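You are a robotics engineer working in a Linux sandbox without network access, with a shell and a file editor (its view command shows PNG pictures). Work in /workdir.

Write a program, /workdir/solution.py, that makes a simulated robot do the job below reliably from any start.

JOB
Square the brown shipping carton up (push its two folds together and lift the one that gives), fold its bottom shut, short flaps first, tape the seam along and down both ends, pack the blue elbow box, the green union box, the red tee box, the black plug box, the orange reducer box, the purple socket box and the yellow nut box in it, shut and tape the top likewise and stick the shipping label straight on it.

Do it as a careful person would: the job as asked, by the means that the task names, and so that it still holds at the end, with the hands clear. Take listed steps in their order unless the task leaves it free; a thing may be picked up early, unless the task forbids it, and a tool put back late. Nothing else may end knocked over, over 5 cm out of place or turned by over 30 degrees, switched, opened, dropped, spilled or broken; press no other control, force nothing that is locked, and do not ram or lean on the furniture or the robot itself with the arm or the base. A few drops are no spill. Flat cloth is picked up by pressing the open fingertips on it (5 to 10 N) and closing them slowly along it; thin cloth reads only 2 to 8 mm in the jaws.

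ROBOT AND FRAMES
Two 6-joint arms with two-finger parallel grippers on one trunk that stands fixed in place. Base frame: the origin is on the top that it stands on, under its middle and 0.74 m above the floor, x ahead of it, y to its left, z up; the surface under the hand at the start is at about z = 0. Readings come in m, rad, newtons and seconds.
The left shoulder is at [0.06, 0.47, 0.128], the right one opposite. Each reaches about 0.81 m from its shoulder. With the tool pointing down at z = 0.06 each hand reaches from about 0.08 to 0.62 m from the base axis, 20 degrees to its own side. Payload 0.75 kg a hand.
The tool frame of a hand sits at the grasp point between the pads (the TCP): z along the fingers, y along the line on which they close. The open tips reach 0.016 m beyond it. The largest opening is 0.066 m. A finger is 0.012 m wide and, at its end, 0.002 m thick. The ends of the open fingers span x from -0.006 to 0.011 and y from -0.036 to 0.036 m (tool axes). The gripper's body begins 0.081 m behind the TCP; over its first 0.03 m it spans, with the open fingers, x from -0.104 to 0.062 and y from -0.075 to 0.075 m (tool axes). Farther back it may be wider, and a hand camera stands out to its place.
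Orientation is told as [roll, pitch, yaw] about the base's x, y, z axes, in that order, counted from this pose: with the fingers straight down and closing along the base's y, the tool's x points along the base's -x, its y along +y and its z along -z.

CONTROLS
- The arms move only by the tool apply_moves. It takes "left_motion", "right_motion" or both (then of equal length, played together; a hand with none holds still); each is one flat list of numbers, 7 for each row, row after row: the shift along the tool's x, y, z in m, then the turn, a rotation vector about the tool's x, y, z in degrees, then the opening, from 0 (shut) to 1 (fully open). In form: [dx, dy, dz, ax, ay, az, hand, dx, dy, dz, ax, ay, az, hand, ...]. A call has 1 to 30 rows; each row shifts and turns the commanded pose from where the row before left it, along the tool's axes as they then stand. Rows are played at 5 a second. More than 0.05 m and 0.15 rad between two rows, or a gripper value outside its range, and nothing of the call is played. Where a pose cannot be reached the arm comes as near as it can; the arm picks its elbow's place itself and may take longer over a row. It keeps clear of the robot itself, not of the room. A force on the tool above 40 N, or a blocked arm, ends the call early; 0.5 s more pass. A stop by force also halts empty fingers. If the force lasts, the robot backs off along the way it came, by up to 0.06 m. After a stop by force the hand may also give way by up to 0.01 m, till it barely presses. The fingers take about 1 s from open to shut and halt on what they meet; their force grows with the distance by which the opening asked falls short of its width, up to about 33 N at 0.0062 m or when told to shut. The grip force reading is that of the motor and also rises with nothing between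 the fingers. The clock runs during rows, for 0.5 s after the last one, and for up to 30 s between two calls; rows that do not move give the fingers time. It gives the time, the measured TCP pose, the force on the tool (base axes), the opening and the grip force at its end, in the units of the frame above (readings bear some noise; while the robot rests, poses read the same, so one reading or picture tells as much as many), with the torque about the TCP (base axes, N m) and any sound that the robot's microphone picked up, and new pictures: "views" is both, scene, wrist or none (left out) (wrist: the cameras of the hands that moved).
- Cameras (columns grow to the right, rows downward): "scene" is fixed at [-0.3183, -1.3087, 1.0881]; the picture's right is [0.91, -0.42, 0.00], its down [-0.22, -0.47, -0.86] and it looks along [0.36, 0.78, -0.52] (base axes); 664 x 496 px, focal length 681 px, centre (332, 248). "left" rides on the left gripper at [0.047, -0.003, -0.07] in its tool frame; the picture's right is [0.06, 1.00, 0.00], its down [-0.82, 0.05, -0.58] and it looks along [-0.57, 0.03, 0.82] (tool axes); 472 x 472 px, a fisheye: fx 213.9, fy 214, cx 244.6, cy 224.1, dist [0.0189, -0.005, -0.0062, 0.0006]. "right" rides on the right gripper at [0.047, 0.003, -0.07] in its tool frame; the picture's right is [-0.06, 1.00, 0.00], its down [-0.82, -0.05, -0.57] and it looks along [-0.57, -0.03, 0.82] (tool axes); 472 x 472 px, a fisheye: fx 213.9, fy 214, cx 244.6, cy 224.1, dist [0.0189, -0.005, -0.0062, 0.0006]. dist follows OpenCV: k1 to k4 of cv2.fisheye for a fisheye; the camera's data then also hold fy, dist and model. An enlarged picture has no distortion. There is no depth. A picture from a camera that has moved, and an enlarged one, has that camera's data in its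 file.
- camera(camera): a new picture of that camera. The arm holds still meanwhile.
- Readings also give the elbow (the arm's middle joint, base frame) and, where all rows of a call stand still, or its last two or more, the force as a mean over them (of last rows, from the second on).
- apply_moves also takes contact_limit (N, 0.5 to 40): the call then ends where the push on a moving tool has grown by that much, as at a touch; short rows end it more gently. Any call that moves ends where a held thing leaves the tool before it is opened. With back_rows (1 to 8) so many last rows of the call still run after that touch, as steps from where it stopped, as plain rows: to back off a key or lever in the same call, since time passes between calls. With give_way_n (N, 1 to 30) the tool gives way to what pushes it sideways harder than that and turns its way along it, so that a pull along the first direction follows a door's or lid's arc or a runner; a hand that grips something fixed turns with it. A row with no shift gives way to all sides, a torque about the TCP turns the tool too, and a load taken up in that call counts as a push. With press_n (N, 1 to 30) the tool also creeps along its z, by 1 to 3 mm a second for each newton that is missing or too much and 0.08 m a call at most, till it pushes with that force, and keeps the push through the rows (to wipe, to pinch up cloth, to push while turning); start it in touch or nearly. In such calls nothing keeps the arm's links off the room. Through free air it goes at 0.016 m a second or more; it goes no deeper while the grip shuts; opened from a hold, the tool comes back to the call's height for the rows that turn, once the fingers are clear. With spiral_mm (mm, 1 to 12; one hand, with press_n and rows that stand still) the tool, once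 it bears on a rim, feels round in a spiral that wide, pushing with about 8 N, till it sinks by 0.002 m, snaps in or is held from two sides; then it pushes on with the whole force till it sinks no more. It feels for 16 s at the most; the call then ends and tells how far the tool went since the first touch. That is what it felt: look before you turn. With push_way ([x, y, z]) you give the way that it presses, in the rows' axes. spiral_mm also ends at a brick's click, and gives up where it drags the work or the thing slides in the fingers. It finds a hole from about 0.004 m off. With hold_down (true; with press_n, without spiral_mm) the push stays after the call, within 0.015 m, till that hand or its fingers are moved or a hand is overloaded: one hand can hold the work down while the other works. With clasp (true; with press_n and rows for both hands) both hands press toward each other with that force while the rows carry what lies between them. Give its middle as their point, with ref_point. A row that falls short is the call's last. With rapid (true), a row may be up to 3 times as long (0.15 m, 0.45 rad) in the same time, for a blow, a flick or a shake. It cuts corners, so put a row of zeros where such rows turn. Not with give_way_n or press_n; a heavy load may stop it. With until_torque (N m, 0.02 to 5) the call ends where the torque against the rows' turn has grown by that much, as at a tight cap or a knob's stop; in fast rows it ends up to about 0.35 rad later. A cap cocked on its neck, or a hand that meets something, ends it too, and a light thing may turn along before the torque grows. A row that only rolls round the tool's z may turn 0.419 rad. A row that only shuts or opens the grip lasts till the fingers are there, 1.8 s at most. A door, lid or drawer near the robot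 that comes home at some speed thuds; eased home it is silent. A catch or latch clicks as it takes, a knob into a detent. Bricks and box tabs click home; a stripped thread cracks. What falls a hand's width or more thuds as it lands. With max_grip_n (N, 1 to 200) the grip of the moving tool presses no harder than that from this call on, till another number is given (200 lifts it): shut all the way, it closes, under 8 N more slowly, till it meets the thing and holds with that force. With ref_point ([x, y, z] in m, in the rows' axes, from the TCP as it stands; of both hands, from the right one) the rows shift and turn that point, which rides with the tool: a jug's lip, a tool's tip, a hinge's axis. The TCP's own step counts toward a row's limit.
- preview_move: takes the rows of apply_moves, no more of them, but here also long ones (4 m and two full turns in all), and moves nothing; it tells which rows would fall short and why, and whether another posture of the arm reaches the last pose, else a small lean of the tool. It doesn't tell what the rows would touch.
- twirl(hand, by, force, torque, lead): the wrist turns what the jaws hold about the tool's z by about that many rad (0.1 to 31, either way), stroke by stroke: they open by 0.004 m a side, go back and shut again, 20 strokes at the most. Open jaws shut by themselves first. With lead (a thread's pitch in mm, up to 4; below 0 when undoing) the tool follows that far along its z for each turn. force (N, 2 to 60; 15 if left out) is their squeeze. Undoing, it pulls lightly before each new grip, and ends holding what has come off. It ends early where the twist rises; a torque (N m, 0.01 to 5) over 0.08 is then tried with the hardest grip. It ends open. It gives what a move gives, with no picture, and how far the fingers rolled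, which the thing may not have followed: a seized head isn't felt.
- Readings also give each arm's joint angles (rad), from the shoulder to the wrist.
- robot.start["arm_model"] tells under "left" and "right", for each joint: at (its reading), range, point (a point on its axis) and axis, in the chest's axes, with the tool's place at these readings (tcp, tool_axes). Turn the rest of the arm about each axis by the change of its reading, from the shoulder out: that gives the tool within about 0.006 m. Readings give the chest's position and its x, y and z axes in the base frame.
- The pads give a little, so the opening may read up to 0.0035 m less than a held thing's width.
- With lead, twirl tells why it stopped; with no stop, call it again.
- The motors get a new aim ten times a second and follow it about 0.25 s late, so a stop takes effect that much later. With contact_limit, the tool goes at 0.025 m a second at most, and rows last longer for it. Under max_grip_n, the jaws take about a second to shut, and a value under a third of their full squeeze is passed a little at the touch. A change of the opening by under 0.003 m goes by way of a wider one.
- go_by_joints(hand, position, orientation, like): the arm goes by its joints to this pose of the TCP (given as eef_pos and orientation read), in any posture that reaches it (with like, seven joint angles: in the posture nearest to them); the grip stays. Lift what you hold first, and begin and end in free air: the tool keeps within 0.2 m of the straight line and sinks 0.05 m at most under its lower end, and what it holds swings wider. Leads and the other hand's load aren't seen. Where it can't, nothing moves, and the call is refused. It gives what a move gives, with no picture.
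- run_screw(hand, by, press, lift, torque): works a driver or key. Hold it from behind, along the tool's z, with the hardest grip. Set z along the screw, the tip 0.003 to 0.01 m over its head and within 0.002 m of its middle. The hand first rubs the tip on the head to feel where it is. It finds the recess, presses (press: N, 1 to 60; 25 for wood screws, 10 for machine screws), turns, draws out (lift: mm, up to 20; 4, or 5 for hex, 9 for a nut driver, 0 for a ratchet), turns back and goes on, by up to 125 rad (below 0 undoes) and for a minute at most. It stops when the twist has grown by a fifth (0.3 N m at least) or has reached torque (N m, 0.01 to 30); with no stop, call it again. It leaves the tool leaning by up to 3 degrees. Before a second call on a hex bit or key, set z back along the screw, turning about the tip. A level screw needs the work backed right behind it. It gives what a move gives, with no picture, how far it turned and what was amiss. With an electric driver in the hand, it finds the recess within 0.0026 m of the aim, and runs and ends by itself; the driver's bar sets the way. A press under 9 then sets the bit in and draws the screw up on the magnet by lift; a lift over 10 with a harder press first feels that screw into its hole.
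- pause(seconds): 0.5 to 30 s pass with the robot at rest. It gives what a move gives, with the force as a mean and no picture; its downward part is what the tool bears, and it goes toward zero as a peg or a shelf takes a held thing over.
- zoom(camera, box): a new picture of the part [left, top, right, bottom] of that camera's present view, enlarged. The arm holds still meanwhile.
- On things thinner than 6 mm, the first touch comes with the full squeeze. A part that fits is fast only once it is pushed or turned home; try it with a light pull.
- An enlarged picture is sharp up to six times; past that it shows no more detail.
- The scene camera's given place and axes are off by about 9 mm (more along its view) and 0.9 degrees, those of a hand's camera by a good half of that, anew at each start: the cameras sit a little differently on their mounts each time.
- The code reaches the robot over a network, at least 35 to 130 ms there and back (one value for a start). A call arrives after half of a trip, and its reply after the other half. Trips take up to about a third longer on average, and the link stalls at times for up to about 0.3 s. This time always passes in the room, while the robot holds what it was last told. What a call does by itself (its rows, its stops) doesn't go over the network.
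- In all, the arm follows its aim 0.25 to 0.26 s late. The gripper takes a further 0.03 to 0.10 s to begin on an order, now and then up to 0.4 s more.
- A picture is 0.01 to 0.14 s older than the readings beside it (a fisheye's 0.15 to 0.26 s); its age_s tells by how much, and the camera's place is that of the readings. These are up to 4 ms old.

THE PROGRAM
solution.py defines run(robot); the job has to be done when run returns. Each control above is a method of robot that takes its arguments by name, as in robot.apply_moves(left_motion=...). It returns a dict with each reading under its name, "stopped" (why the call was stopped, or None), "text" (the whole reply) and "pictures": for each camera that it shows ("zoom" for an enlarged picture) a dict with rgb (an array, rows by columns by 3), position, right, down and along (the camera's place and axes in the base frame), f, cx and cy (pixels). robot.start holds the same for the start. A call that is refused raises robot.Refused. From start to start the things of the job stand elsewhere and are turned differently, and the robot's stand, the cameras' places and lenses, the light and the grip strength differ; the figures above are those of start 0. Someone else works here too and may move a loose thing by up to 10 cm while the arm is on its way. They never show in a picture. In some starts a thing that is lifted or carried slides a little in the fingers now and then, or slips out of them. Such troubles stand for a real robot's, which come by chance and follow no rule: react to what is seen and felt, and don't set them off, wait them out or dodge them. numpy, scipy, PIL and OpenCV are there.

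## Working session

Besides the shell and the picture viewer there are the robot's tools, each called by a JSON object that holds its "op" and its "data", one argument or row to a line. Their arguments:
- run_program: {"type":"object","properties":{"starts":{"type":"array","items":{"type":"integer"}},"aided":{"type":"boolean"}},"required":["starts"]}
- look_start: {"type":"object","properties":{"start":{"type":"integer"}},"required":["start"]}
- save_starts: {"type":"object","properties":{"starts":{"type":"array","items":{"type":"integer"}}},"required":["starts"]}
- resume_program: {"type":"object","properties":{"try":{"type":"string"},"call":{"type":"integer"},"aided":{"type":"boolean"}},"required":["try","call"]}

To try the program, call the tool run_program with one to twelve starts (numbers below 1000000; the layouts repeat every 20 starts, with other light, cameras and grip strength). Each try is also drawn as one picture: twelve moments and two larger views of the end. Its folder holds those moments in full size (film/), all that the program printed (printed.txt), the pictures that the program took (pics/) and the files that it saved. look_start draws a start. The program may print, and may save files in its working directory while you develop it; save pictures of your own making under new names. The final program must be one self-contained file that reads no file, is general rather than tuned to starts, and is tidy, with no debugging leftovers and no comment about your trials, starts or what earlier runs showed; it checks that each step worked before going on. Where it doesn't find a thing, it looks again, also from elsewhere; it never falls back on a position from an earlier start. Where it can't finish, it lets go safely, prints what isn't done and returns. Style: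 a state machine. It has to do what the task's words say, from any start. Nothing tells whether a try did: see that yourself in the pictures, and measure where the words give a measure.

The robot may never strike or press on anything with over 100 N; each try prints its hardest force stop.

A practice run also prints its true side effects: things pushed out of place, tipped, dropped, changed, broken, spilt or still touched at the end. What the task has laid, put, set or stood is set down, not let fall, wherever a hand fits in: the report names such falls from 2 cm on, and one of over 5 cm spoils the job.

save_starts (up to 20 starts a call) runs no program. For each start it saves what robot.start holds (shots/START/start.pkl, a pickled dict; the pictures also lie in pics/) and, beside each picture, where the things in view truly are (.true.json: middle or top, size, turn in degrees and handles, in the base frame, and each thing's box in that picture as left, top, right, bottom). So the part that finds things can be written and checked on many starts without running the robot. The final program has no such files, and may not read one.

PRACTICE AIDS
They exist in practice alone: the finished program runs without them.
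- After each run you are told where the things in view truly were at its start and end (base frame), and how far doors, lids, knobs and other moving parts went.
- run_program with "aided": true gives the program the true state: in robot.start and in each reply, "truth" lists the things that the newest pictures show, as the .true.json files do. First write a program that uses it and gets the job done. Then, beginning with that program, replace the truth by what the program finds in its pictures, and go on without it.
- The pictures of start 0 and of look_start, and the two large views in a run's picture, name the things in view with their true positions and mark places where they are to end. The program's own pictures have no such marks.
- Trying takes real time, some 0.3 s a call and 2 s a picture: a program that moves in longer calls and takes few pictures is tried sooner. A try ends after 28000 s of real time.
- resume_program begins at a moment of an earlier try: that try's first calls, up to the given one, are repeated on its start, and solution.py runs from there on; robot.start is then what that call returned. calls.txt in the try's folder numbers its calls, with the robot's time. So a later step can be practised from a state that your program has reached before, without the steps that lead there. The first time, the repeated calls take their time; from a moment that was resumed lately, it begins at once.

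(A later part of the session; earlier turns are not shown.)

```bash
cd /workdir; cat src/j_boxes.py src/k_squaring.py src/y_job.py
```

```text
# ---------------------------------------------------------------- carrying the small boxes

IN_HAND = np.array([0.003, 0.002, 0.003, 3 * DEG, 3 * DEG, 3 * DEG])
SET_DOWN = np.array([0.003, 0.003, 0.0005, 4 * DEG, 0.002, 0.002])
OFF_CENTRE, FINGER_ROOM = 0.008, 0.092


def plot(centre, yaw, length, width):
    """A rectangle of the bench, as a tall placed solid."""
    return cuboid(length, width, 1.0, ""), turn(2, yaw), np.asarray(centre[:3]) * FLAT


def rim(length, width, z, count=14):
    """Points round a level rectangle."""
    corners = np.array(rectangle(-length / 2, length / 2, -width / 2, width / 2, z))
    return np.vstack([np.linspace(a, b, count, endpoint=False) for a, b in zip(corners, np.roll(corners, -1, axis=0))])


def gaps_to(points, solids):
    """Distance of each point from the nearest of the placed solids' bounding boxes (negative inside)."""
    least = np.inf
    for solid, R, p in solids:
        outside = np.abs((np.atleast_2d(points) - p) @ R) - solid.half
        least = np.minimum(least, np.linalg.norm(np.maximum(outside, 0), axis=1) + np.minimum(outside.max(axis=1), 0))
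    return least


def stance(R):
    """For a box with axes R: which axis is upright, which is the shorter level one, and the axes set exactly level."""
    upright = int(np.abs(R[2]).argmax())
    up = R[:, upright] * np.sign(R[2, upright])
    tilt = cross(up, Z)
    return upright, 1 if upright == 2 else 2, rot(unit(tilt) * np.arcsin(norm(tilt))) @ R


class Carrying(Surveying):
    def holding(self, name, p, R, opening=0.0):
        """The pose of the hand that brings the thing it holds to a place."""
        state = self.belief[name]
        tool_R = R @ attitude(state).T
        return Pose(p - tool_R @ state[:3], tool_R, opening)

    def box_grip(self, name, side, lean, opening):
        p, R = self.belief.pose(name)
        upright, narrow, level = stance(R)
        down = frame(-Z, side * level[:, narrow])
        tool_R = down @ turn(1, lean * DEG)
        point = p + (BOX_SIZE[upright] / 2 - 0.002 - abs(lean) * 0.0002) * Z - OFF_CENTRE * down[:, 0]
        return {"hover": [Pose(point - 0.075 * tool_R[:, 2], tool_R, opening)],
                "down": [Pose(point - 0.03 * tool_R[:, 2], tool_R, opening), Pose(point, tool_R, opening)],
                "lift": [Pose(point + 0.085 * Z, tool_R, 0.0)]}

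    def box_grips(self, leans):
        return [(abs(lean) / 40 + 30 * (FULL_OPENING - opening), side, lean, opening)
                for side in (1, -1) for lean in leans for opening in (FULL_OPENING, 0.056)]

    def can_grip_upright(self, name):
        options = self.options(lambda _, *variant: self.box_grip(name, *variant), {"left": self.box_grips([0])})
        rated = self.arms.rate("left", options["left"], Room(self.arms, "left", touch=[name], other=False))
        return bool(rated) and rated[0].score > 0.1

    def pick_box(self, name, leans=(0,), hand="left"):
        arms, belief = self.arms, self.belief
        if name in self.eyes.unsure:
            self.inspect(name, [hand])
        script = self.prepare(name, lambda _, *variant: self.box_grip(name, *variant), {hand: self.box_grips(leans)})
        size = BOX_SIZE[stance(belief.pose(name)[1])[1]]
        script.run("down", step=0.015, slack=0.007)
        arms.grip(**{hand: 0.0})
        if not size - 0.007 < arms.width(hand) < size + 0.003:
            arms.grip(**{hand: FULL_OPENING})
            self.eyes.unsure.add(name)
            self.eyes.tumbled.add(name)
            raise Trouble(f"the {name} box was missed")
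        arms.hold(name, hand, IN_HAND)
        script.run("lift", step=0.02)
        self.check_held(name)

    def check_held(self, name):
        """See how a thing sits in the fingers now."""
        self.belief.loosen(name, IN_HAND * [1, 0.2, 1, 0.3, 0.3, 3])
        self.eyes.study([self.eyes.look(self.belief.holder[name])])

    def box_placing(self, name, spot, R):
        """Stages that set the held box down with its middle over a spot, turned as R."""
        hand = self.belief.holder[name]
        place = self.holding(name, spot + (BOX_SIZE[stance(R)[0]] / 2 + 0.002) * Z, R)
        opened = min(FULL_OPENING, self.arms.width(hand) + 0.013)
        return {"hover": [Pose(place.p + 0.085 * Z, place.R, 0.0)],
                "down": [Pose(place.p + 0.02 * Z, place.R, 0.0), place],
                "open": [Pose(place.p, place.R, opened)] * 2,
                "leave": [Pose(place.p + 0.085 * Z, place.R, opened)]}

    def free_spots(self, name, needed):
        """Places (x, y, azimuth) for a box, off the needed plots and with room for the fingers; snug ones come first."""
        belief = self.belief
        places = np.array(list(itertools.product(np.arange(0.04, 0.58, 0.015), np.arange(0.1, 0.545, 0.015), range(0, 180, 30))))
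        reach = np.linalg.norm(places[:, :2] - SHOULDER["left"][:2], axis=1)
        places, reach = (values[(reach > 0.2) & (reach < 0.52)] for values in (places, reach))
        others = [n for n in belief.things() if n in THINGS and n != name]
        solids = belief.solids(others) + FIXTURES
        for other in set(others) & set(BOXES):
            p, R = belief.pose(other)
            needed = needed + [plot(p, azimuth_of(R[:, stance(R)[1]]) * DEG, FINGER_ROOM, 0.03)]

        def room(points, solids):
            spread = points @ turn(2, places[:, 2] * DEG).transpose(0, 2, 1) + (places * FLAT)[:, None]
            return gaps_to(spread.reshape(-1, 3), solids).reshape(len(places), -1).min(axis=1)

        gap = np.minimum(room(rim(*BOX_SIZE[:2], 0.02, 3), solids + needed), room(rim(0.03, FINGER_ROOM, 0.02, 3), solids))
        moved = np.linalg.norm(places[:, :2] - belief.pose(name)[0][:2], axis=1)
        cost = 0.2 * moved + 2 * np.abs(gap - 0.012) + 2 * np.maximum(np.abs(reach - 0.35) - 0.1, 0)
        return [places[i] for i in np.argsort(cost) if gap[i] > 0.007]

    def park_box(self, name, needed):
        """Set the held box down on the bench, where it is out of the way and easy to take up again."""
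        hand = self.belief.holder[name]
        _, narrow, level = stance(self.belief.pose(name)[1])
        level = turn(2, (90 - azimuth_of(level[:, narrow])) * DEG) @ level

        def maker(_, place, turned):
            return self.box_placing(name, place * FLAT, turn(2, (place[2] + turned) * DEG) @ level)

        places = self.free_spots(name, needed)[:400]
        for first in range(0, len(places), 20):
            variants = {hand: [(0.01 * k, place, turned) for k, place in enumerate(places[first:first + 20]) for turned in (0, 180)]}
            try:
                choices = self.arms.choose(self.options(maker, variants), other=False)
            except Trouble:
                continue
            self.go(choices)
            self.check_held(name)
            script = self.script(maker, {hand: choices[hand].option[2]})
            script.run("down", step=0.015)
            self.set_free(name)
            script.run("open", "leave", step=0.025)
            self.eyes.study([self.eyes.look(hand)])
            return
        raise Trouble(f"there is no room for the {name} box")

    def set_free(self, name, floor=0.0):
        """The held box will now rest level on the floor under it."""
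        self.belief.let_go(name, SET_DOWN)
        p, R = self.belief.pose(name)
        upright, _, level = stance(R)
        self.belief.set(name, as_state(p * FLAT + (floor + BOX_SIZE[upright] / 2) * Z, level @ turn(1, 1e-3)), SET_DOWN)

    def box_gap(self, name, plots):
        p, R = self.belief.pose(name)
        return gaps_to(p + MODELS[name].solids[0].corners @ R.T, plots).min()

    def clear_boxes(self, needed):
        """Carry away every box that lies on the needed plots."""
        for _ in range(2 * len(BOXES)):
            name = self.belief.held_by("left")
            if name is None:
                loose = [n for n in BOXES if n not in self.packed]
                in_the_way = [n for n in loose if self.box_gap(n, needed) < 0.002]
                if not in_the_way:
                    return
                name = max(in_the_way, key=lambda n: self.belief[n][1])
                self.pick_box(name, leans=(0, 20, -20, 40, -40))
            self.park_box(name, needed)
        raise Trouble("the bench does not get clear")


# ---------------------------------------------------------------- squaring the carton up

FLAT_LENGTH, FLAT_DEPTH = LENGTH + WIDTH, 2 * ON_FLAPS
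WORK_PLACE = np.array([0.3, 0.0, -50.0])
RAISED, OVERFOLD = 80, 49


def placed(points, place):
    """Points of the carton's frame, for a place (x, y, azimuth in degrees)."""
    return points @ turn(2, place[2] * DEG).T + [place[0], place[1], 0]


def place_of(state):
    return np.array([state[0], state[1], state[3] / DEG])


def carton_noise(shift=0.0, yaw=0.0, skew=0.0, upper=(0, 0, 0, 0), tilt=0.0, lift=0.0):
    return np.r_[shift, shift, lift, np.array([yaw, tilt, tilt, skew, *upper]) * DEG]


class Squaring(Carrying):
    def obstacles(self):
        return self.belief.solids([n for n in ("feeder", "leaflet", "gun") if n in self.belief
                                   and n not in self.belief.holder]) + FIXTURES

    def work_cost(self, place):
        """How badly a place suits the standing carton: it needs room all round, and for the gun at its far end."""
        gun_room = np.array([(s, w, z) for s, z in ((0.14, 0.06), (0.17, 0.06), (0.25, 0.14), (0.25, 0.24)) for w in (-0.03, 0.03)])
        gap = gaps_to(placed(np.vstack([rim(LENGTH + 0.02, WIDTH + 0.02, 0.03), gun_room]), place), self.obstacles()).min()
        return norm((place - WORK_PLACE) / [0.04, 0.07, 11]) + max(0, 0.03 - gap) / 0.012

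    def work_place(self):
        steps = itertools.product((0, -0.02, -0.04, 0.02), np.arange(-0.02, 0.13, 0.02), (0, 5, -5))
        return min((WORK_PLACE + step for step in steps), key=self.work_cost)

    def work_plots(self):
        place = self.work_place()
        return [plot(np.r_[place[:2], 0], (place[2] + turned) * DEG, 0.36, 0.2) for turned in (0, 45, 90, 135)]

    def flat_plots(self, place):
        """The bench that is needed for sliding the flat carton to a place and for the left hand beside it."""
        start = place_of(self.belief["carton"])
        stops = [start + t * (place - start) for t in (0.25, 0.6, 1)]
        plots = [plot(np.r_[stop[:2], 0], stop[2] * DEG, FLAT_LENGTH + 0.012, FLAT_DEPTH + 0.012) for stop in stops]
        return plots + [plot(placed(-(FLAT_LENGTH / 2 + 0.06) * X, place), place[2] * DEG, 0.13, 0.05)]

    def flat_place(self):
        """Where the flat carton is best opened: near where it lies, with room for both hands at its folds."""
        belief, obstacles = self.belief, self.obstacles()
        start, outline = place_of(belief["carton"]), rim(FLAT_LENGTH, FLAT_DEPTH, 0.008)
        boxes = np.array([belief.pose(name)[0] for name in BOXES])
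        now = gaps_to(placed(outline, start), obstacles).min()
        ranked = []
        for place in [start, *map(np.array, itertools.product((0.27, 0.3, 0.33), np.arange(0, 0.25, 0.02), range(-110, -69, 10)))]:
            gaps = [gaps_to(placed(outline, start + t * (place - start)), obstacles).min() for t in (0.2, 0.5, 1)]
            beside = gaps_to(placed(np.array([[FLAT_LENGTH / 2 + 0.08, 0, 0.05]]), place), obstacles)[0]
            if min(gaps) > min(now, 0.008) - 0.002 and gaps[2] > 0.012 and beside > 0.03:
                moved = norm((place - start) / [0.2, 0.2, 50])
                ranked.append((moved + 0.5 * (moved > 0) + 0.25 * (gaps_to(boxes, self.flat_plots(place)) < 0.03).sum(), place))
        best = None
        for cost, place in sorted(ranked, key=lambda r: r[0])[:120]:
            if best is not None and cost > best[0]:
                break
            state = lying_carton(place, place[2] * DEG, FOLDED_FLAT)
            try:
                scores = [c.score for c in self.arms.choose(self.options(lambda h, *v: self.squaring(h, *v, state), self.FLIPS),
                                                            ("carton", *BOXES)).values()]
                state = lying_carton(placed(-WIDTH / 2 * X, place), place[2] * DEG, 85 * DEG)
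                scores += [c.score for c in self.arms.choose(self.options(lambda h, *v: self.standing_up(h, *v, state), self.PINCHES),
                                                             ("carton", *BOXES), other=False).values()]
            except Trouble:
                continue
            cost += 2.5 * max(0, 0.75 - min(scores))
            if best is None or cost < best[0]:
                best = cost, place
        if best is None:
            raise Trouble("there is no room to open the carton")
        return best[1]

    def sliding(self, hand, lean, roll, goal):
        start = place_of(self.belief["carton"])

        def at(t, z):
            place = start + t * (goal - start)
            R = turn(2, place[2] * DEG) @ turn(1, -lean * SIDE[hand] * DEG) @ turn(2, roll * DEG) @ FINGERS_DOWN
            return tip_pose(placed(np.array([-0.105 * SIDE[hand], 0, z]), place), R, 0.03)

        top = 2 * CARD + 0.001
        return {"hover": [at(0, 0.08)], "down": [at(0, 0.03), at(0, top)],
                "slide": [at(t, top) for t in (0.5, 1)], "leave": [at(1, 0.08)]}

    def slide_flat(self, goal):
        """Drag the flat carton with both hands' fingertips pressed on it."""
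        arms = self.arms
        variants = [(abs(lean - 15) / 100, lean, roll, goal) for lean in (15, 0, 25) for roll in (0, 180, 90, -90)]
        script = self.prepare("carton", self.sliding, dict.fromkeys(HANDS, variants))
        script.run("down")
        self.bear_down(HANDS, 0.0035)
        sunk = {h: arms.pose(h).p[2] - script.stages[h]["down"][-1].p[2] for h in HANDS}
        state = self.belief["carton"]
        way = norm(goal[:2] - state[:2])
        self.belief.loosen("carton", carton_noise(0.005 + 0.1 * way, 3))
        state[[0, 1, 3]] = goal * [1, 1, DEG]
        arms.follow(step=0.01, **{h: [pose._replace(p=pose.p + sunk[h] * Z) for pose in script.stages[h]["slide"]] for h in HANDS})
        script.run("leave", step=0.025)
        self.inspect("carton")

    def make_room(self):
        """Carry boxes aside and slide the flat carton to where both of its folds can be reached."""
        goal = self.flat_place()
        for _ in range(3):
            self.clear_boxes(self.flat_plots(goal) + self.work_plots())
            if norm((place_of(self.belief["carton"]) - goal) / [0.015, 0.012, 5]) < 1:
                return
            self.slide_flat(goal)
        raise Trouble("the flat carton does not slide to its place")

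    FLIPS = dict.fromkeys(HANDS, [(0, False), (0, True)])

    def squaring(self, hand, flip, state=None, height=0.007, push=0.0, bench=0.0):
        """The left fingertips stand as a stop at one fold; the right ones push the other fold and lift it."""
        state = self.belief["carton"] if state is None else state
        u = heading(state[3] / DEG)
        left_fold = state[:3] * FLAT - (LENGTH + WIDTH * np.cos(state[SKEW])) / 2 * u + bench * Z
        pivot = left_fold + (LENGTH - 0.007) * u
        R = rolled(frame(heading(state[3] / DEG + 90 - 90 * SIDE[hand], 55), -u), flip)

        def at(origin, along, z):
            return tip_pose(origin + along * u + z * Z, R, 0.0)

        def arc(radius, angles):
            return [at(pivot, radius * np.cos(a * DEG), radius * np.sin(a * DEG)) for a in angles]

        if hand == "left":
            over = arc(LENGTH + 0.001, 180 - np.linspace(0, OVERFOLD, 9))
            return {"hover": [at(left_fold, -0.012, 0.07)], "down": [at(left_fold, -0.008, 0.02), at(left_fold, -0.008, 0.0)],
                    "push": [], "lift": [], "raise": [], "over": over[1:], "back": over[-2::-1],
                    "leave": [at(left_fold, -0.035, 0.07), at(left_fold, -0.03, 0.15)]}
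        fold = pivot + WIDTH * np.cos(state[SKEW]) * u
        upright = arc(0.143, [RAISED])[0]
        return {"hover": [at(fold, 0.025, 0.07)], "down": [at(fold, 0.025, 0.02), at(fold, 0.025, 0.0)],
                "push": [at(fold, 0.025, height), at(fold, -0.012 - push, height)],
                "lift": [at(fold, -d - push, height + z) for d, z in ((0.015, 0.015), (0.019, 0.03), (0.023, 0.045))],
                "raise": arc(0.143, (30, 45, 60, 70, RAISED)), "over": [], "back": [],
                "leave": [upright._replace(p=upright.p + 0.05 * u), upright._replace(p=upright.p + 0.06 * u + 0.04 * Z)]}

    def expect_lying(self, left_fold, skew, doubt):
        """The carton lies on its front wall, opened to about this angle."""
        belief = self.belief
        yaw = belief["carton"][3]

        def state(angle):
            return lying_carton(left_fold + (LENGTH + WIDTH * np.cos(angle * DEG)) / 2 * heading(yaw / DEG), yaw, angle * DEG)

        belief.set("carton", state(skew), np.r_[carton_noise(0.004, 2, 0.5, [0.5] * 4, 0.3, 0.001), np.full(4, 0.01)])
        belief.stretch("carton", (state(skew + doubt) - state(skew - doubt)) / 2)
        return state

    def square(self, attempt=0):
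        """Push the folds together, lift the one that gives, and bend the walls past square so that they stay."""
        arms, belief = self.arms, self.belief
        variants = self.prepare("carton", self.squaring, self.FLIPS).variants
        script = self.script(self.squaring, variants)
        script.run("down")
        self.bear_down(HANDS, 0.002)
        bench = {h: (arms.pose(h).p + arms.pose(h).R @ TIP_AT + arms.held_back(h))[2] for h in HANDS}
        height, push = (0.007, 0.009, 0.005, 0.008)[attempt % 4], 0.004 * min(attempt, 2)
        script = self.script(lambda h, flip: self.squaring(h, flip, None, height, push, bench[h]), variants)
        left_fold = (arms.pose("left").p + arms.pose("left").R @ TIP_AT) * FLAT
        script.run("push", "lift", step=0.005)
        lying = self.expect_lying(left_fold, 18, 5)
        self.glance("carton", ["right"], guesses=[lying(2), lying(9), lying(28)])
        if belief["carton"][SKEW] < 7 * DEG:
            arms.follow(step=0.008, right=script.stages["right"]["push"][::-1])
            self.expect_lying(left_fold, 2, 1)
            raise Trouble("the fold did not give")
        self.expect_lying(left_fold, RAISED, 10)
        script.run("raise", step=0.01)
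        for hold in (25, 1, 1):
            script.run("over")
            arms.pause(hold)
            script.run("back")
        script.run("leave", step=0.025)
        lying = self.expect_lying(left_fold, RAISED, 6)
        self.inspect("carton", guesses=[lying(angle) for angle in (2, 30, 50, 65)])
        if belief["carton"][SKEW] < 66 * DEG:
            raise Trouble("the carton did not stay square")

    PINCHES = {"left": [(abs(slant - 45) / 60, flip, slant) for flip in (False, True) for slant in (45, 55, 35)]}

    def standing_up(self, hand, flip, slant, state=None):
        """Pinch the uppermost of the near flaps and swing the carton up onto its far flaps."""
        state = self.belief["carton"] if state is None else state
        goal, skew = self.goal_place, state[SKEW]
        grip = np.array([WIDTH / 2 * np.cos(skew) - 0.025, WIDTH / 2 * np.sin(skew) + CARD / 2, LONG_HINGE + 0.044])
        foot = np.array([0, -state[2], -ON_FLAPS])
        first = state[:3] + attitude(state) @ foot
        last = placed(foot * FLAT, goal)

        def at(t, lift, opening, back=0.0):
            R = turn(2, state[3] + t * wrap(goal[2] * DEG - state[3])) @ turn(0, (1 - t) * np.pi / 2)
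            dip = 8 * DEG * max(0, 1 - 3 * t)
            fingers = np.array([np.cos(slant * DEG), -np.sin(dip), -np.sin(slant * DEG)])
            tool_R = R @ rolled(frame(fingers, Y), flip)
            return Pose(first + t * (last - first) + lift * Z + R @ (grip - foot) - back * tool_R[:, 2], tool_R, opening)

        return {"hover": [at(0, 0, 0.05, 0.085)], "in": [at(0, 0, 0.05)],
                "swing": [at(t, 0.02, 0.0) for t in np.arange(1, 10) / 9], "down": [at(1, -0.001, 0.0)],
                "open": [at(1, 0, 0.045)] * 2, "leave": [at(1, 0.03, 0.045, 0.07)]}

    def stand_up(self):
        arms, belief = self.arms, self.belief
        self.goal_place = self.work_place()
        self.rest("right")
        script = self.prepare("carton", self.standing_up, self.PINCHES, ignore=[("carton", i) for i in range(12)])
        script.run("in", step=0.02, slack=0.008)
        arms.grip(left=0.0)
        if not 0.001 < arms.width("left") < 0.007:
            arms.grip(left=0.05)
            raise Trouble("the flap was missed")
        lying = belief["carton"].copy()
        standing = np.r_[self.goal_place[:2], ON_FLAPS, self.goal_place[2] * DEG, 0, 0, lying[SKEW:]]
        belief.set("carton", standing, np.r_[carton_noise(0.008, 5, 4, [2] * 4, 0.3, 0.001), np.full(4, 0.02)])
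        self.eyes.doubts = [lying]
        script.run("swing", step=0.02)
        script.run("down", "open", "leave", step=0.015)
        self.inspect("carton")
        if abs(belief["carton"][4]) > 10 * DEG:
            raise Trouble("the carton does not stand")


# ---------------------------------------------------------------- the job

class Job(Squaring):
    """A state machine: each state does one step, checks it, and names the next state."""

    TRIES = 4

    def __init__(self, robot):
        super().__init__(robot)
        self.state, self.failures = "survey", collections.Counter()
        self.packed, self.goal_place = [], WORK_PLACE

    def do_survey(self):
        self.survey()
        return "make_room"

    def do_make_room(self):
        self.make_room()
        return "square"

    def do_square(self):
        self.square(self.failures["square"])
        return "stand_up"

    def do_stand_up(self):
        self.stand_up()
        return "done"

    def recover(self):
        """Get the hands clear after trouble, and doubt what they may have pushed."""
        for h in HANDS:
            if Room(self.arms, h).gaps(self.arms.posture(h))[0] < 0.02:
                self.withdraw(h)
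        if "carton" in self.belief:
            self.belief.loosen("carton", carton_noise(0.005, 3))

    def step(self):
        try:
            self.state = getattr(self, "do_" + self.state)()
        except (Trouble, self.robot.Refused) as trouble:
            self.failures[self.state] += 1
            print(f"{self.state}: {trouble}")
            self.recover()
            if self.failures[self.state] >= self.TRIES:
                print("Not done:", self.state)
                self.state = "done"

    def run(self):
        while self.state != "done":
            self.step()


def run(robot):
    Job(robot).run()
```

```bash
cd /workdir; cat src/z_dev.py dev/extra.py dev/mock2.py dev/mock_extra.py dev/head.py dev/lg.sh dev/ed.py
```

```text
# ================================================================ development hooks (not in the final program)
import json, os, pickle, re, time, traceback, copyreg
from scipy.optimize import least_squares
np.set_printoptions(precision=3, suppress=True, linewidth=250)
PRE = 'brown shipping carton'


class Spy:
    def __init__(s, robot):
        s.r = robot; s.start = robot.start; s.Refused = robot.Refused; s.truth = {}; s.base = 0; s.t = robot.start.get('time_s', 0); s.n = 0; s.note(robot.start); s.pics = 0
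    def note(s, r):
        for t in r.get('truth') or []: s.truth[t['name']] = dict(t, n=s.n)
        s.t = r.get('time_s', s.t)
    def __getattr__(s, k):
        f = getattr(s.r, k)
        def g(**a):
            s.n += 1
            try: r = f(**a)
            except s.Refused as e: say('REFUSED', k, str(e)[:200]); raise
            s.note(r); s.pics += k in ('camera', 'zoom')
            extra = [l for l in (r.get('text') or '').split('\n') if l and not l.startswith(('left', 'right', 'chest', 'time', 'stops so far', 'hardest press'))] if k not in ('camera', 'zoom') else []
            if r.get('stopped') or extra: say('   ', k, 'STOP' if r.get('stopped') else '', r.get('stopped') or '', ' / '.join(extra)[:260])
            return r
        return g


class D:
    spy = job = log = None; cfg = {}; looks = 0; start = 0


def say(*a):
    if D.log is None: return
    print('#%d t%.0f' % (D.spy.n, D.spy.t), *a, file=D.log, flush=True)


def mm(v): return (np.asarray(v) * 1000).round().astype(int)


def true_name(n):
    if n in BOXES: return next((k for k in D.spy.truth if k.startswith(n) and k.endswith('box')), None)
    return {'gun': 'red tape gun', 'feeder': 'label feeder', 'label': 'shipping label'}.get(n)


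def carton_truth(since):
    T = {n: t for n, t in D.spy.truth.items() if n.startswith(PRE) and t['n'] >= since}; a = None; fl = []
    for n, t in sorted(T.items()):
        if n.endswith('wall'): a = 180 - t['now'] if 'back' in n else t['now']
        if n.endswith('flap') and abs(t['now']) > 1.5: fl.append('%s%s%d' % (n[22], n.split()[4][0].upper(), round(t['now'])))
    c = T.get(PRE); w = {n.split()[3]: np.array(t['centre']) for n, t in T.items() if n.endswith('wall')}
    if c: w['front'] = np.array(c['centre'])
    mid = (w['front'] + w['back']) / 2 if 'front' in w and 'back' in w else (w['left'] + w['right']) / 2 if 'left' in w and 'right' in w else None
    return 'TRUE %s yaw%s tilt%s a%s %s' % (None if mid is None else mm(mid), c and c['yaw'], c and c['tilt'], a and round(a), ' '.join(fl))


def carton_text(b):
    c = b['carton']; return 'carton %s %s sk%.0f up%s' % (mm(c[:3]), (c[3:6] / DEG).round().astype(int), c[6] / DEG, (c[7:11] / DEG).round().astype(int))


def draw(view, match, path):
    im = np.clip(view.rgb * 205, 0, 255).astype('u1'); k = 0
    for o in getattr(match, 'outlines', []):
        n = len(o.point)
        if o.view is view:
            for u, a, c in zip(view.pixels(o.point), match.matched[k:k + n], match.counted[k:k + n]):
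                cv2.circle(im, tuple((u * 16).astype(int)), 17, (0, 255, 0) if a else (255, 0, 0) if c else (255, 0, 255), -1, cv2.LINE_AA, 4)
        k += n
    cv2.putText(im, os.path.basename(path)[:-4], (4, 16), 0, 0.55, (255, 255, 0), 2)
    cv2.imwrite(path, im[..., ::-1], [cv2.IMWRITE_JPEG_QUALITY, 88])


def wrap_method(cls, name, after=None, before=None):
    f = getattr(cls, name)
    def g(self, *a, **k):
        ctx = before(self, *a, **k) if before else None
        r = f(self, *a, **k)
        if after: after(self, r, ctx, *a, **k)
        return r
    setattr(cls, name, g)


def before_study(e, views, *a, **k):
    D.looks += 1
    if D.cfg.get('save', 1):
        os.makedirs('looks', exist_ok=True)
        pickle.dump((e.belief.__dict__, [(v.camera, v.packed, v.balls, v.white) for v in views], a, k, (e.tumbled, e.unsure, e.doubts), D.spy.truth), open('looks/%03d.pkl' % D.spy.n, 'wb'))
    return time.process_time()


def after_study(e, m, t0, views, *a, **k):
    b = e.belief; since = D.spy.n - len(views) + 1; out = []
    for n in b.things():
        s, g = m.tally(n)
        if s >= 8 or g >= 8:
            t = D.spy.truth.get(true_name(n)); err = ''
            if t and t['n'] >= since and n != 'feeder':
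                d = b.pose(n)[0] - t['centre']
                if norm(d) > 0.012 or n in b.holder: err = str(mm(d)).replace(' ', ',').replace(',,', ',').replace(',,', ',')
            if err or g < 0.7 * s or n == 'carton': out.append('%s %d/%d%s' % (n[:3] if n in THINGS else n[0] + 'f', g, s, err))
    say('look', ''.join(v.camera[0] for v in views), '%.1fs' % (time.process_time() - t0), ' '.join(out), 'UNSURE %s' % sorted(e.unsure) if e.unsure else '')
    if m.tally('carton')[0] > 40 and D.job.state not in ('survey', 'pack') and len(views) > 1: say('     ', carton_text(b), '|', carton_truth(since))
    if D.cfg.get('save', 1):
        for v in views: draw(v, m, 'looks/%03d_%s.jpg' % (D.spy.n, v.camera[0]))


def after_view(e, v, ctx, camera, picture):
    v.packed = dict(picture, rgb=cv2.imencode('.png', picture['rgb'], [cv2.IMWRITE_PNG_COMPRESSION, 1])[1])


def after_follow(a, r, ctx, *args, **k):
    hs = [h for h in HANDS if h in k]
    say('  ', getattr(D, 'stage', ''), ' '.join('%s%s w%.0f' % (h[0], mm(a.held_back(h)), a.width(h) * 1000) for h in hs), carton_truth(D.spy.n) if D.cfg.get('truth') else '')


def script_run(self, *names, _run=Script.run, **k):
    for n in names:
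        D.stage = n; _run(self, n, **k); D.stage = ''
        if n in D.cfg.get('snap', ()): snap(n)


def snap(tag, camera='scene', at=None, radius=0.22):
    e = D.job.eyes; v = e.close_up(D.job.belief.pose('carton')[0] + 0.03 * Z if at is None else at, radius, camera); os.makedirs('looks', exist_ok=True)
    draw(v, None, 'looks/%03d_%s.jpg' % (D.spy.n, tag.replace(' ', '_'))); say('      snap', tag, carton_truth(D.spy.n))


def job_step(self, _step=Job.step):
    say('=====', self.state, 'cpu %.0f pics %d real %.0f' % (time.process_time(), D.spy.pics, time.time() - D.t0))
    if self.state in D.cfg.get('stop', ()): self.state = 'done'; return
    _step(self)
    checkpoint(self)


def checkpoint(job):
    own = lambda o: {k: v for k, v in o.__dict__.items() if k not in ('robot', 'belief', 'arms', 'eyes', 'whole', 'keep_out')}
    whole = {c: (v.packed, v.white) for c, v in job.eyes.whole.items()}
    pickle.dump((D.spy.n, D.spy.t, own(job), own(job.arms), own(job.eyes), job.belief.__dict__, whole), open('ck_%03d_%s.pkl' % (D.spy.n, job.state), 'wb'))


def unpack(p): return dict(p, rgb=cv2.imdecode(p['rgb'], 1))


def run(robot):
    m = re.search(r'start(\d+)', os.getcwd()); D.start = int(m.group(1)) if m else getattr(robot, 'number', 0); D.t0 = time.time()
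    D.cfg = json.load(open('/workdir/tmp/cfg.json')); D.log = open('log.txt', 'w'); D.spy = spy = Spy(robot)
    if not hasattr(D, 'wrapped'):
        D.wrapped = 1
        if type(robot).__name__ != 'Mock': wrap_method(Eyes, 'study', after_study, before_study); wrap_method(Eyes, 'view', after_view)
        wrap_method(Eyes, 'seek', lambda e, r, c, n, v: r and say('   found', n, mm(e.belief[n][:3]), (e.belief[n][3:6] / DEG).round()))
        wrap_method(Arms, 'follow', after_follow)
        wrap_method(Handwork, 'go', before=lambda j, ch: say('  go', ' '.join('%s %.2f %s q%s' % (h[0], c.score, str([np.round(x, 2).tolist() if isinstance(x, (float, np.ndarray)) else x for x in c.option[2]]) if len(c.option) > 2 else '', c.start.round(1)) for h, c in ch.items())))
        wrap_method(Job, 'recover', before=lambda j: say('TROUBLE', ' < '.join('%s:%d' % (f.name, f.lineno) for f in traceback.extract_tb(__import__('sys').exc_info()[2])[::-1] if f.name not in ('g', 'step')), '::', __import__('sys').exc_info()[1]))
        wrap_method(Surveying, 'find_side_wall', lambda j, *a: say('   wall', j.arms.walls))
        Script.run = script_run; Job.step = job_step
        exec(open('/workdir/dev/extra.py').read(), globals())
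    resumed = robot.start.get('time_s', 1) > 0
    if resumed:
        spy.n, spy.t, j, a, e, b, whole = pickle.load(open('/workdir/tmp/resume_%d.pkl' % D.start, 'rb')); spy.start = a['reply']
    D.job = job = Job(spy)
    if resumed:
        job.__dict__.update(j); job.arms.__dict__.update(a); job.eyes.__dict__.update(e); job.belief.__dict__.update(b); job.failures.clear()
        for c, (p, w) in whole.items():
            v = job.eyes.whole[c] = View(unpack(p), c, job.belief, np.zeros((0, 4)), w); v.packed = p
            if c != 'scene': v.in_tool = CAMERA_AXES[c]
        job.state = D.cfg.get('state', job.state)
    try: job.run()
    except Exception as x: say('CRASH', repr(x)[:200], ' < '.join('%s:%s:%d' % (os.path.basename(f.filename)[:3], f.name, f.lineno) for f in traceback.extract_tb(x.__traceback__)[::-1])); print('CRASH', repr(x)[:200])
    say('END cpu %.0f pics %d real %.0f' % (time.process_time(), spy.pics, time.time() - D.t0), dict(job.failures))
def wall_angle():
    T=[(t['n'],180-t['now'] if 'back' in n else t['now']) for n,t in D.spy.truth.items() if n.endswith('wall')]
    return round(max(T)[1],1)
def exp_maker(job,hand,flip,mode,pitch,g,bench=0):
    state=job.belief['carton']; u=heading(state[3]/DEG)
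    fold=state[:3]*FLAT-SIDE[hand]*(LENGTH+WIDTH)/2*u+bench*Z; v=u*SIDE[hand]
    R=rolled(frame(heading(azimuth_of(v),pitch),u if mode=='y' else cross(Z,u)),flip)
    at=lambda s,z:tip_pose(fold+s*v+z*Z,R,g)
    job.at=getattr(job,'at',{}); job.at[hand]=at
    gap=-0.008 if mode=='y' else -0.012
    if hand=='left': return {'hover':[at(gap-0.004,0.07)],'down':[at(gap,0.02),at(gap,0.002 if mode=='y' else 0.003)]}
    return {'hover':[at(-0.025,0.07)],'down':[at(-0.025,0.02),at(-0.025,0.001 if mode=='y' else 0.003)],'x':[at(0.03,0.04)]}
def do_square(job):
    arms=job.arms; rng=np.random.default_rng(D.start); out=open('exp.txt','w'); home=place_of(job.belief['carton']); shots=0
    def state(tag):
        u=heading(job.belief['carton'][3]/DEG); c=D.spy.truth[PRE]; F=lambda h:np.array(arms.reply[h+'_contact_force'])
        print('    ',tag,'a%.1f t%.1f'%(wall_angle(),c['tilt']),'R lag %d %d F %d %d'%(arms.held_back('right')@u*1000,arms.held_back('right')[2]*1000,F('right')@u,F('right')[2]),'L lag %d %d F %d %d'%(arms.held_back('left')@u*1000,arms.held_back('left')[2]*1000,F('left')@u,F('left')[2]),'w%.1f'%(arms.width('right')*1000),file=out,flush=True)
        return F('right')@u,norm(F('right'))
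    def shot(h,tag):
        p=arms.pose(h); im=job.robot.zoom(camera=h,box=[200,150,290,240])['pictures']['zoom']['rgb']; cv2.imwrite('looks/z%03d_%s_%s.jpg'%(D.spy.n,h[0],tag),im[...,::-1]); job.eyes.close_up(job.belief.pose('carton')[0],0.24)
    for L,Rm in ((('x',64,0.0),('y',52,0.0)),(('y',51,0.003),('x',60,0.0)),(('y',51,0.003),('y',52,0.0)),(('x',64,0.0),('x',60,0.0))):
            try:
                if norm(place_of(job.belief['carton'])[:2]-home[:2])>0.025: job.slide_flat(home)
                var={'left':[(0,f,*L) for f in (False,True)],'right':[(0,f,*Rm) for f in (False,True)]}
                sc=job.prepare('carton',lambda h,*v:exp_maker(job,h,*v),var); sc.run('down'); job.bear_down(HANDS,0.002)
                bench={h:(arms.pose(h).p+arms.pose(h).R@TIP_AT+arms.held_back(h))[2] for h in HANDS}
                exp_maker(job,'right',*sc.variants['right'],bench['right']); at=job.at['right']
                for H in ((0.006,0.003,0.0085) if Rm[0]=='y' else (0.003,0.001,0.005)):
                    print(L,Rm,sc.variants['left'][0],sc.variants['right'][0],'H',H,file=out)
                    arms.follow(step=0.006,right=[at(-0.025,H+0.003),at(-0.025,H)]); state('free'); a0=wall_angle()
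                    s=0.012; arms.follow(step=0.005,right=[at(s,H)]); f,n=state('s12'); z=H
                    if shots<4 and H in (0.006,0.003): shots+=1; shot('left','push'); shot('right','push')
                    while n<26 and s<0.05 and wall_angle()<a0+1.5:
                        ds=np.clip((28-n)/1500,0.004,0.012); s+=ds; z+=0.25*ds; arms.follow(step=0.005,right=[at(s,z)]); f,n=state('s%d'%(s*1000))
                    for dz in (0.008,0.016,0.028):
                        if wall_angle()>a0+4: break
                        arms.follow(step=0.005,right=[at(s+0.1*dz,z+dz)]); state('z%d'%(dz*1000))
                    arms.follow(step=0.008,right=[at(0.008,H+0.01),at(0,H+0.002),at(-0.025,H+0.002)])
            except Trouble as t: print(L,Rm,'T',str(t)[:100],file=out,flush=True); job.recover()
            else: arms.follow(**{h:[Pose(arms.pose(h).p+0.06*Z)] for h in HANDS}); job.belief.loosen('carton',carton_noise(0.008,2))
    job.at=None
    return 'done'
Job.do_square=do_square
"""kinematic mock: python3 dev/mock2.py start..."""
import sys,os,glob,json,pickle
os.environ['OPENBLAS_NUM_THREADS']='1'
for _f in sorted(glob.glob('/workdir/src/[a-z]_*.py')): exec(compile(open(_f).read(),_f,'exec'))
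class Refused(Exception): pass
class Mock:
    mock=1; Refused=Refused
    def __init__(s,n):
        s.number=n; s.start=pickle.load(open(f'/workdir/shots/{n}/start.pkl','rb')); s.q={h:read_joints(s.start,h) for h in HANDS}; s.cmd={h:read_pose(s.start,h) for h in HANDS}; s.o={h:0.066 for h in HANDS}; s.t=0
    def reply(s):
        r={'stopped':None,'text':'heard: rip snap' if D.job.state.startswith('tape') else '','time_s':s.t}
        for h in HANDS:
            q=D.job.arms.aim[h]; p,R=forward(h,q); st=as_state(p,R@FINGERS_DOWN); w=s.o[h]; fn=[f.name for f in traceback.extract_stack()]
            if w<0.001:
                held=D.job.belief.held_by(h)
                w=0.04 if held in BOXES or 'pick_box' in fn and h=='left' else 0.022 if held=='gun' or 'pick_gun' in fn and h=='right' else 0.003 if 'stand_up' in fn else 0
            r.update({h+'_eef_pos':p,h+'_orientation':st[[4,5,3]],h+'_width':w,h+'_contact_force':[0,0,0],h+'_joint angles':np.insert(q*([-1,1,1,-1,1,-1] if h=='left' else 1),2,0)})
        return r
    def apply_moves(s,**k):
        for h in HANDS:
            if h+'_motion' in k:
                m=np.reshape(k[h+'_motion'],(-1,7)); assert len(m)<=30 and np.linalg.norm(m[:,:3],axis=1).max()<=0.05 and np.linalg.norm(m[:,3:6],axis=1).max()*DEG<=0.15; s.o[h]=m[-1,6]*0.066; n=len(m)
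        s.t+=n*0.2+0.6; return s.reply()
    def pause(s,seconds): s.t+=seconds; return s.reply()
    def go_by_joints(s,**k): return s.reply()
class Yes(Match):
    def confirms(s,*a,**k): return True
    def tally(s,*a,**k): return 100,100
def mstudy(s,views,**k): D.spy.pics+=len(views); s.unsure.clear(); return Yes()
def msurvey(j):
    n=D.start; T={}; rng=np.random.default_rng(n+D.cfg.get('seed',0)); b=j.belief
    for f in glob.glob(f'/workdir/shots/{n}/pics/*.true.json'): T.update({t['name']:t for t in json.load(open(f))['things']})
    for h in HANDS: b[h][:]=rng.normal(size=30)*ARM_SPREAD*0.8
    L=T['shipping label']; y=L['yaw']; b.set('feeder',[*(np.array(L['centre'])+0.026*heading(y+90))[:2],0.0365,y*DEG,0,0],JUST_FOUND)
    g=T.get('red tape gun',dict(centre=[0.4,-0.45,0.029],yaw=rng.uniform(-13,22))); b.set('gun',[*g['centre'],g['yaw']*DEG,0,0],JUST_FOUND)
    c=T[PRE]; m=np.array(c['centre'])+0.075*heading(c['yaw']); b.set('carton',lying_carton(m,c['yaw']*DEG,2*DEG),np.full(15,0.001))
    far=placed(rim(0.37,0.254,0),place_of(b['carton']))[:,0].max(); b.set('leaflet',[max(0.47,far+0.015,*[t['centre'][0]+0.05 for n_,t in T.items() if n_.endswith('box') and t['centre'][1]<0.25]),0.03,0,0,0,30*DEG],JUST_FOUND)
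    for k,name in enumerate(BOXES):
        t=next((t for n_,t in T.items() if n_.startswith(name) and n_.endswith('box')),None)
        if t: b.set(name,[*t['centre'],t['yaw']*DEG,0,0],JUST_FOUND)
    for name in BOXES:
        if name not in b:
            b.set(name,[0.1,0.25,0.018,1,0,0],JUST_FOUND); b[name][[0,1,3]]=j.free_spots(name,[plot(BENCH_MIDDLE,0,0.1,0.1)])[0]*[1,1,DEG]
    j.arms.walls[1]=[.63,.585,.635,.585,.585,.635,.635,.635,.605,.635,.635,.585,.635,.635,.635,.585,.685,.628,.635,.585][n]-0.002
    j.rest(*HANDS)
snap=lambda *a,**k:None
Eyes.look=Eyes.close_up=lambda s,*a,**k:None; Eyes.study=mstudy; Job.survey=msurvey; Handwork.bear_down=lambda *a,**k:None
exec(open('/workdir/dev/mock_extra.py').read())
for n in map(int,sys.argv[1:]):
    os.makedirs(f'/workdir/tmp/mock/start{n}',exist_ok=True); os.chdir(f'/workdir/tmp/mock/start{n}'); t=time.process_time()
    r=Mock(n); print('--',n,end=' '); run(r); print('t%.0f cpu%.0f pics%d calls%d'%(r.t,time.process_time()-t,D.spy.pics,D.spy.n),dict(D.job.failures),flush=True)
def topview(job,plots=(),name='top'):
    im=np.full((300,440,3),255,np.uint8); S=380; px=lambda p:(int(260-(p[1]-0.03)*S),int(270-p[0]*S))
    def poly(sol,col,th=1):
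        s,R,p=sol; P=np.array([px(c) for c in s.corners@R.T+p if c[2]<0.6]); cv2.polylines(im,[cv2.convexHull(P)],True,col,th)
    for x in (0,0.2,0.4,0.6): cv2.line(im,px((x,.7)),px((x,-.6)),(225,225,225))
    for y in (-.4,-.2,0,.2,.4,.6): cv2.line(im,px((0,y)),px((.7,y)),(225,225,225))
    for s in plots: poly(s,(200,200,0))
    for s in FIXTURES: poly(s,(0,0,0))
    for n in job.belief.things():
        if n in THINGS:
            for s in job.belief.solids([n]): poly(s,(255,0,0) if n in BOXES else (0,100,160) if n=='carton' else (0,140,0))
    cv2.putText(im,str(D.start),(5,20),0,0.7,(0,0,0),2); cv2.rectangle(im,(0,0),(439,299),(0,0,0)); cv2.imwrite(name+'.png',im)
def _cb(j,needed,_f=Job.clear_boxes):
    try: _f(j,needed)
    finally:
        if j.state=='make_room': topview(j,needed)
Job.clear_boxes=_cb
import sys,os,glob,json,pickle
os.environ['OPENBLAS_NUM_THREADS']='1'
for _f in sorted(glob.glob('/workdir/src/[a-z]_*.py')): exec(compile(open(_f).read(),_f,'exec'))
def replay(run,n):
    """belief, views, truth of a saved look"""
    bd,vs,a,k,(tum,uns,dou),truth=pickle.load(open(f'/workdir/runs/{run}/looks/{n:03d}.pkl','rb'))
    b=Belief(); b.__dict__.update(bd); views=[View(unpack(p),c,b,balls,w) for c,p,balls,w in vs]
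    e=Eyes.__new__(Eyes); e.belief=b; e.tumbled,e.unsure,e.doubts=tum,uns,dou; return e,views,truth,k
def looks(run): return sorted(int(os.path.basename(f)[:3]) for f in glob.glob(f'/workdir/runs/{run}/looks/*.pkl'))
def sheet(ims,cols,path='/workdir/tmp/m1.png'):
    h=max(i.shape[0] for i in ims); w=max(i.shape[1] for i in ims); out=np.zeros((h*((len(ims)+cols-1)//cols),w*cols,3),'u1')
    for k,i in enumerate(ims): out[k//cols*h:k//cols*h+i.shape[0],k%cols*w:k%cols*w+i.shape[1]]=i
    cv2.imwrite(path,out[...,::-1])
def crop(v,P,r=0.07,n=160,text=''):
    u=v.pixels(np.array(P,float)); s=v.focal[0]*r/norm(P-v.p); g=np.stack(np.meshgrid(np.linspace(-s,s,n),np.linspace(-s,s,n)),-1)+u
    im=np.ascontiguousarray(np.clip(v.sample(g)*205,0,255).astype('u1')); cv2.putText(im,text,(2,12),0,0.45,(255,255,0),1); return im
#!/bin/bash
# lg.sh run_start from to [width] : compact log lines between call numbers
awk -v a=${2:-0} -v b=${3:-99999} '{n=substr($1,2)+0; if(n>=a&&n<=b)print}' /workdir/runs/$1/log.txt | sed -e 's/TRUE None yawNone tiltNone aNone//; s/TRUE None/T/; s/TRUE/T/; s/yawNone tiltNone//; s/aNone//; s/  */ /g; s/\[ /[/g; s/hardest press of base, trunk or arm so far/HP/; s/the readings are from after the stop//g; s/the commanded pose is now the measured one//g' | grep -v "apply_moves stops so far: [0-9]* *$" | cut -c1-${4:-170}
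def sub(f,a,b,n=1):
    f='/workdir/'+f; s=open(f).read(); assert a in s,(f,a[:60]); open(f,'w').write(s.replace(a,b,n))
```

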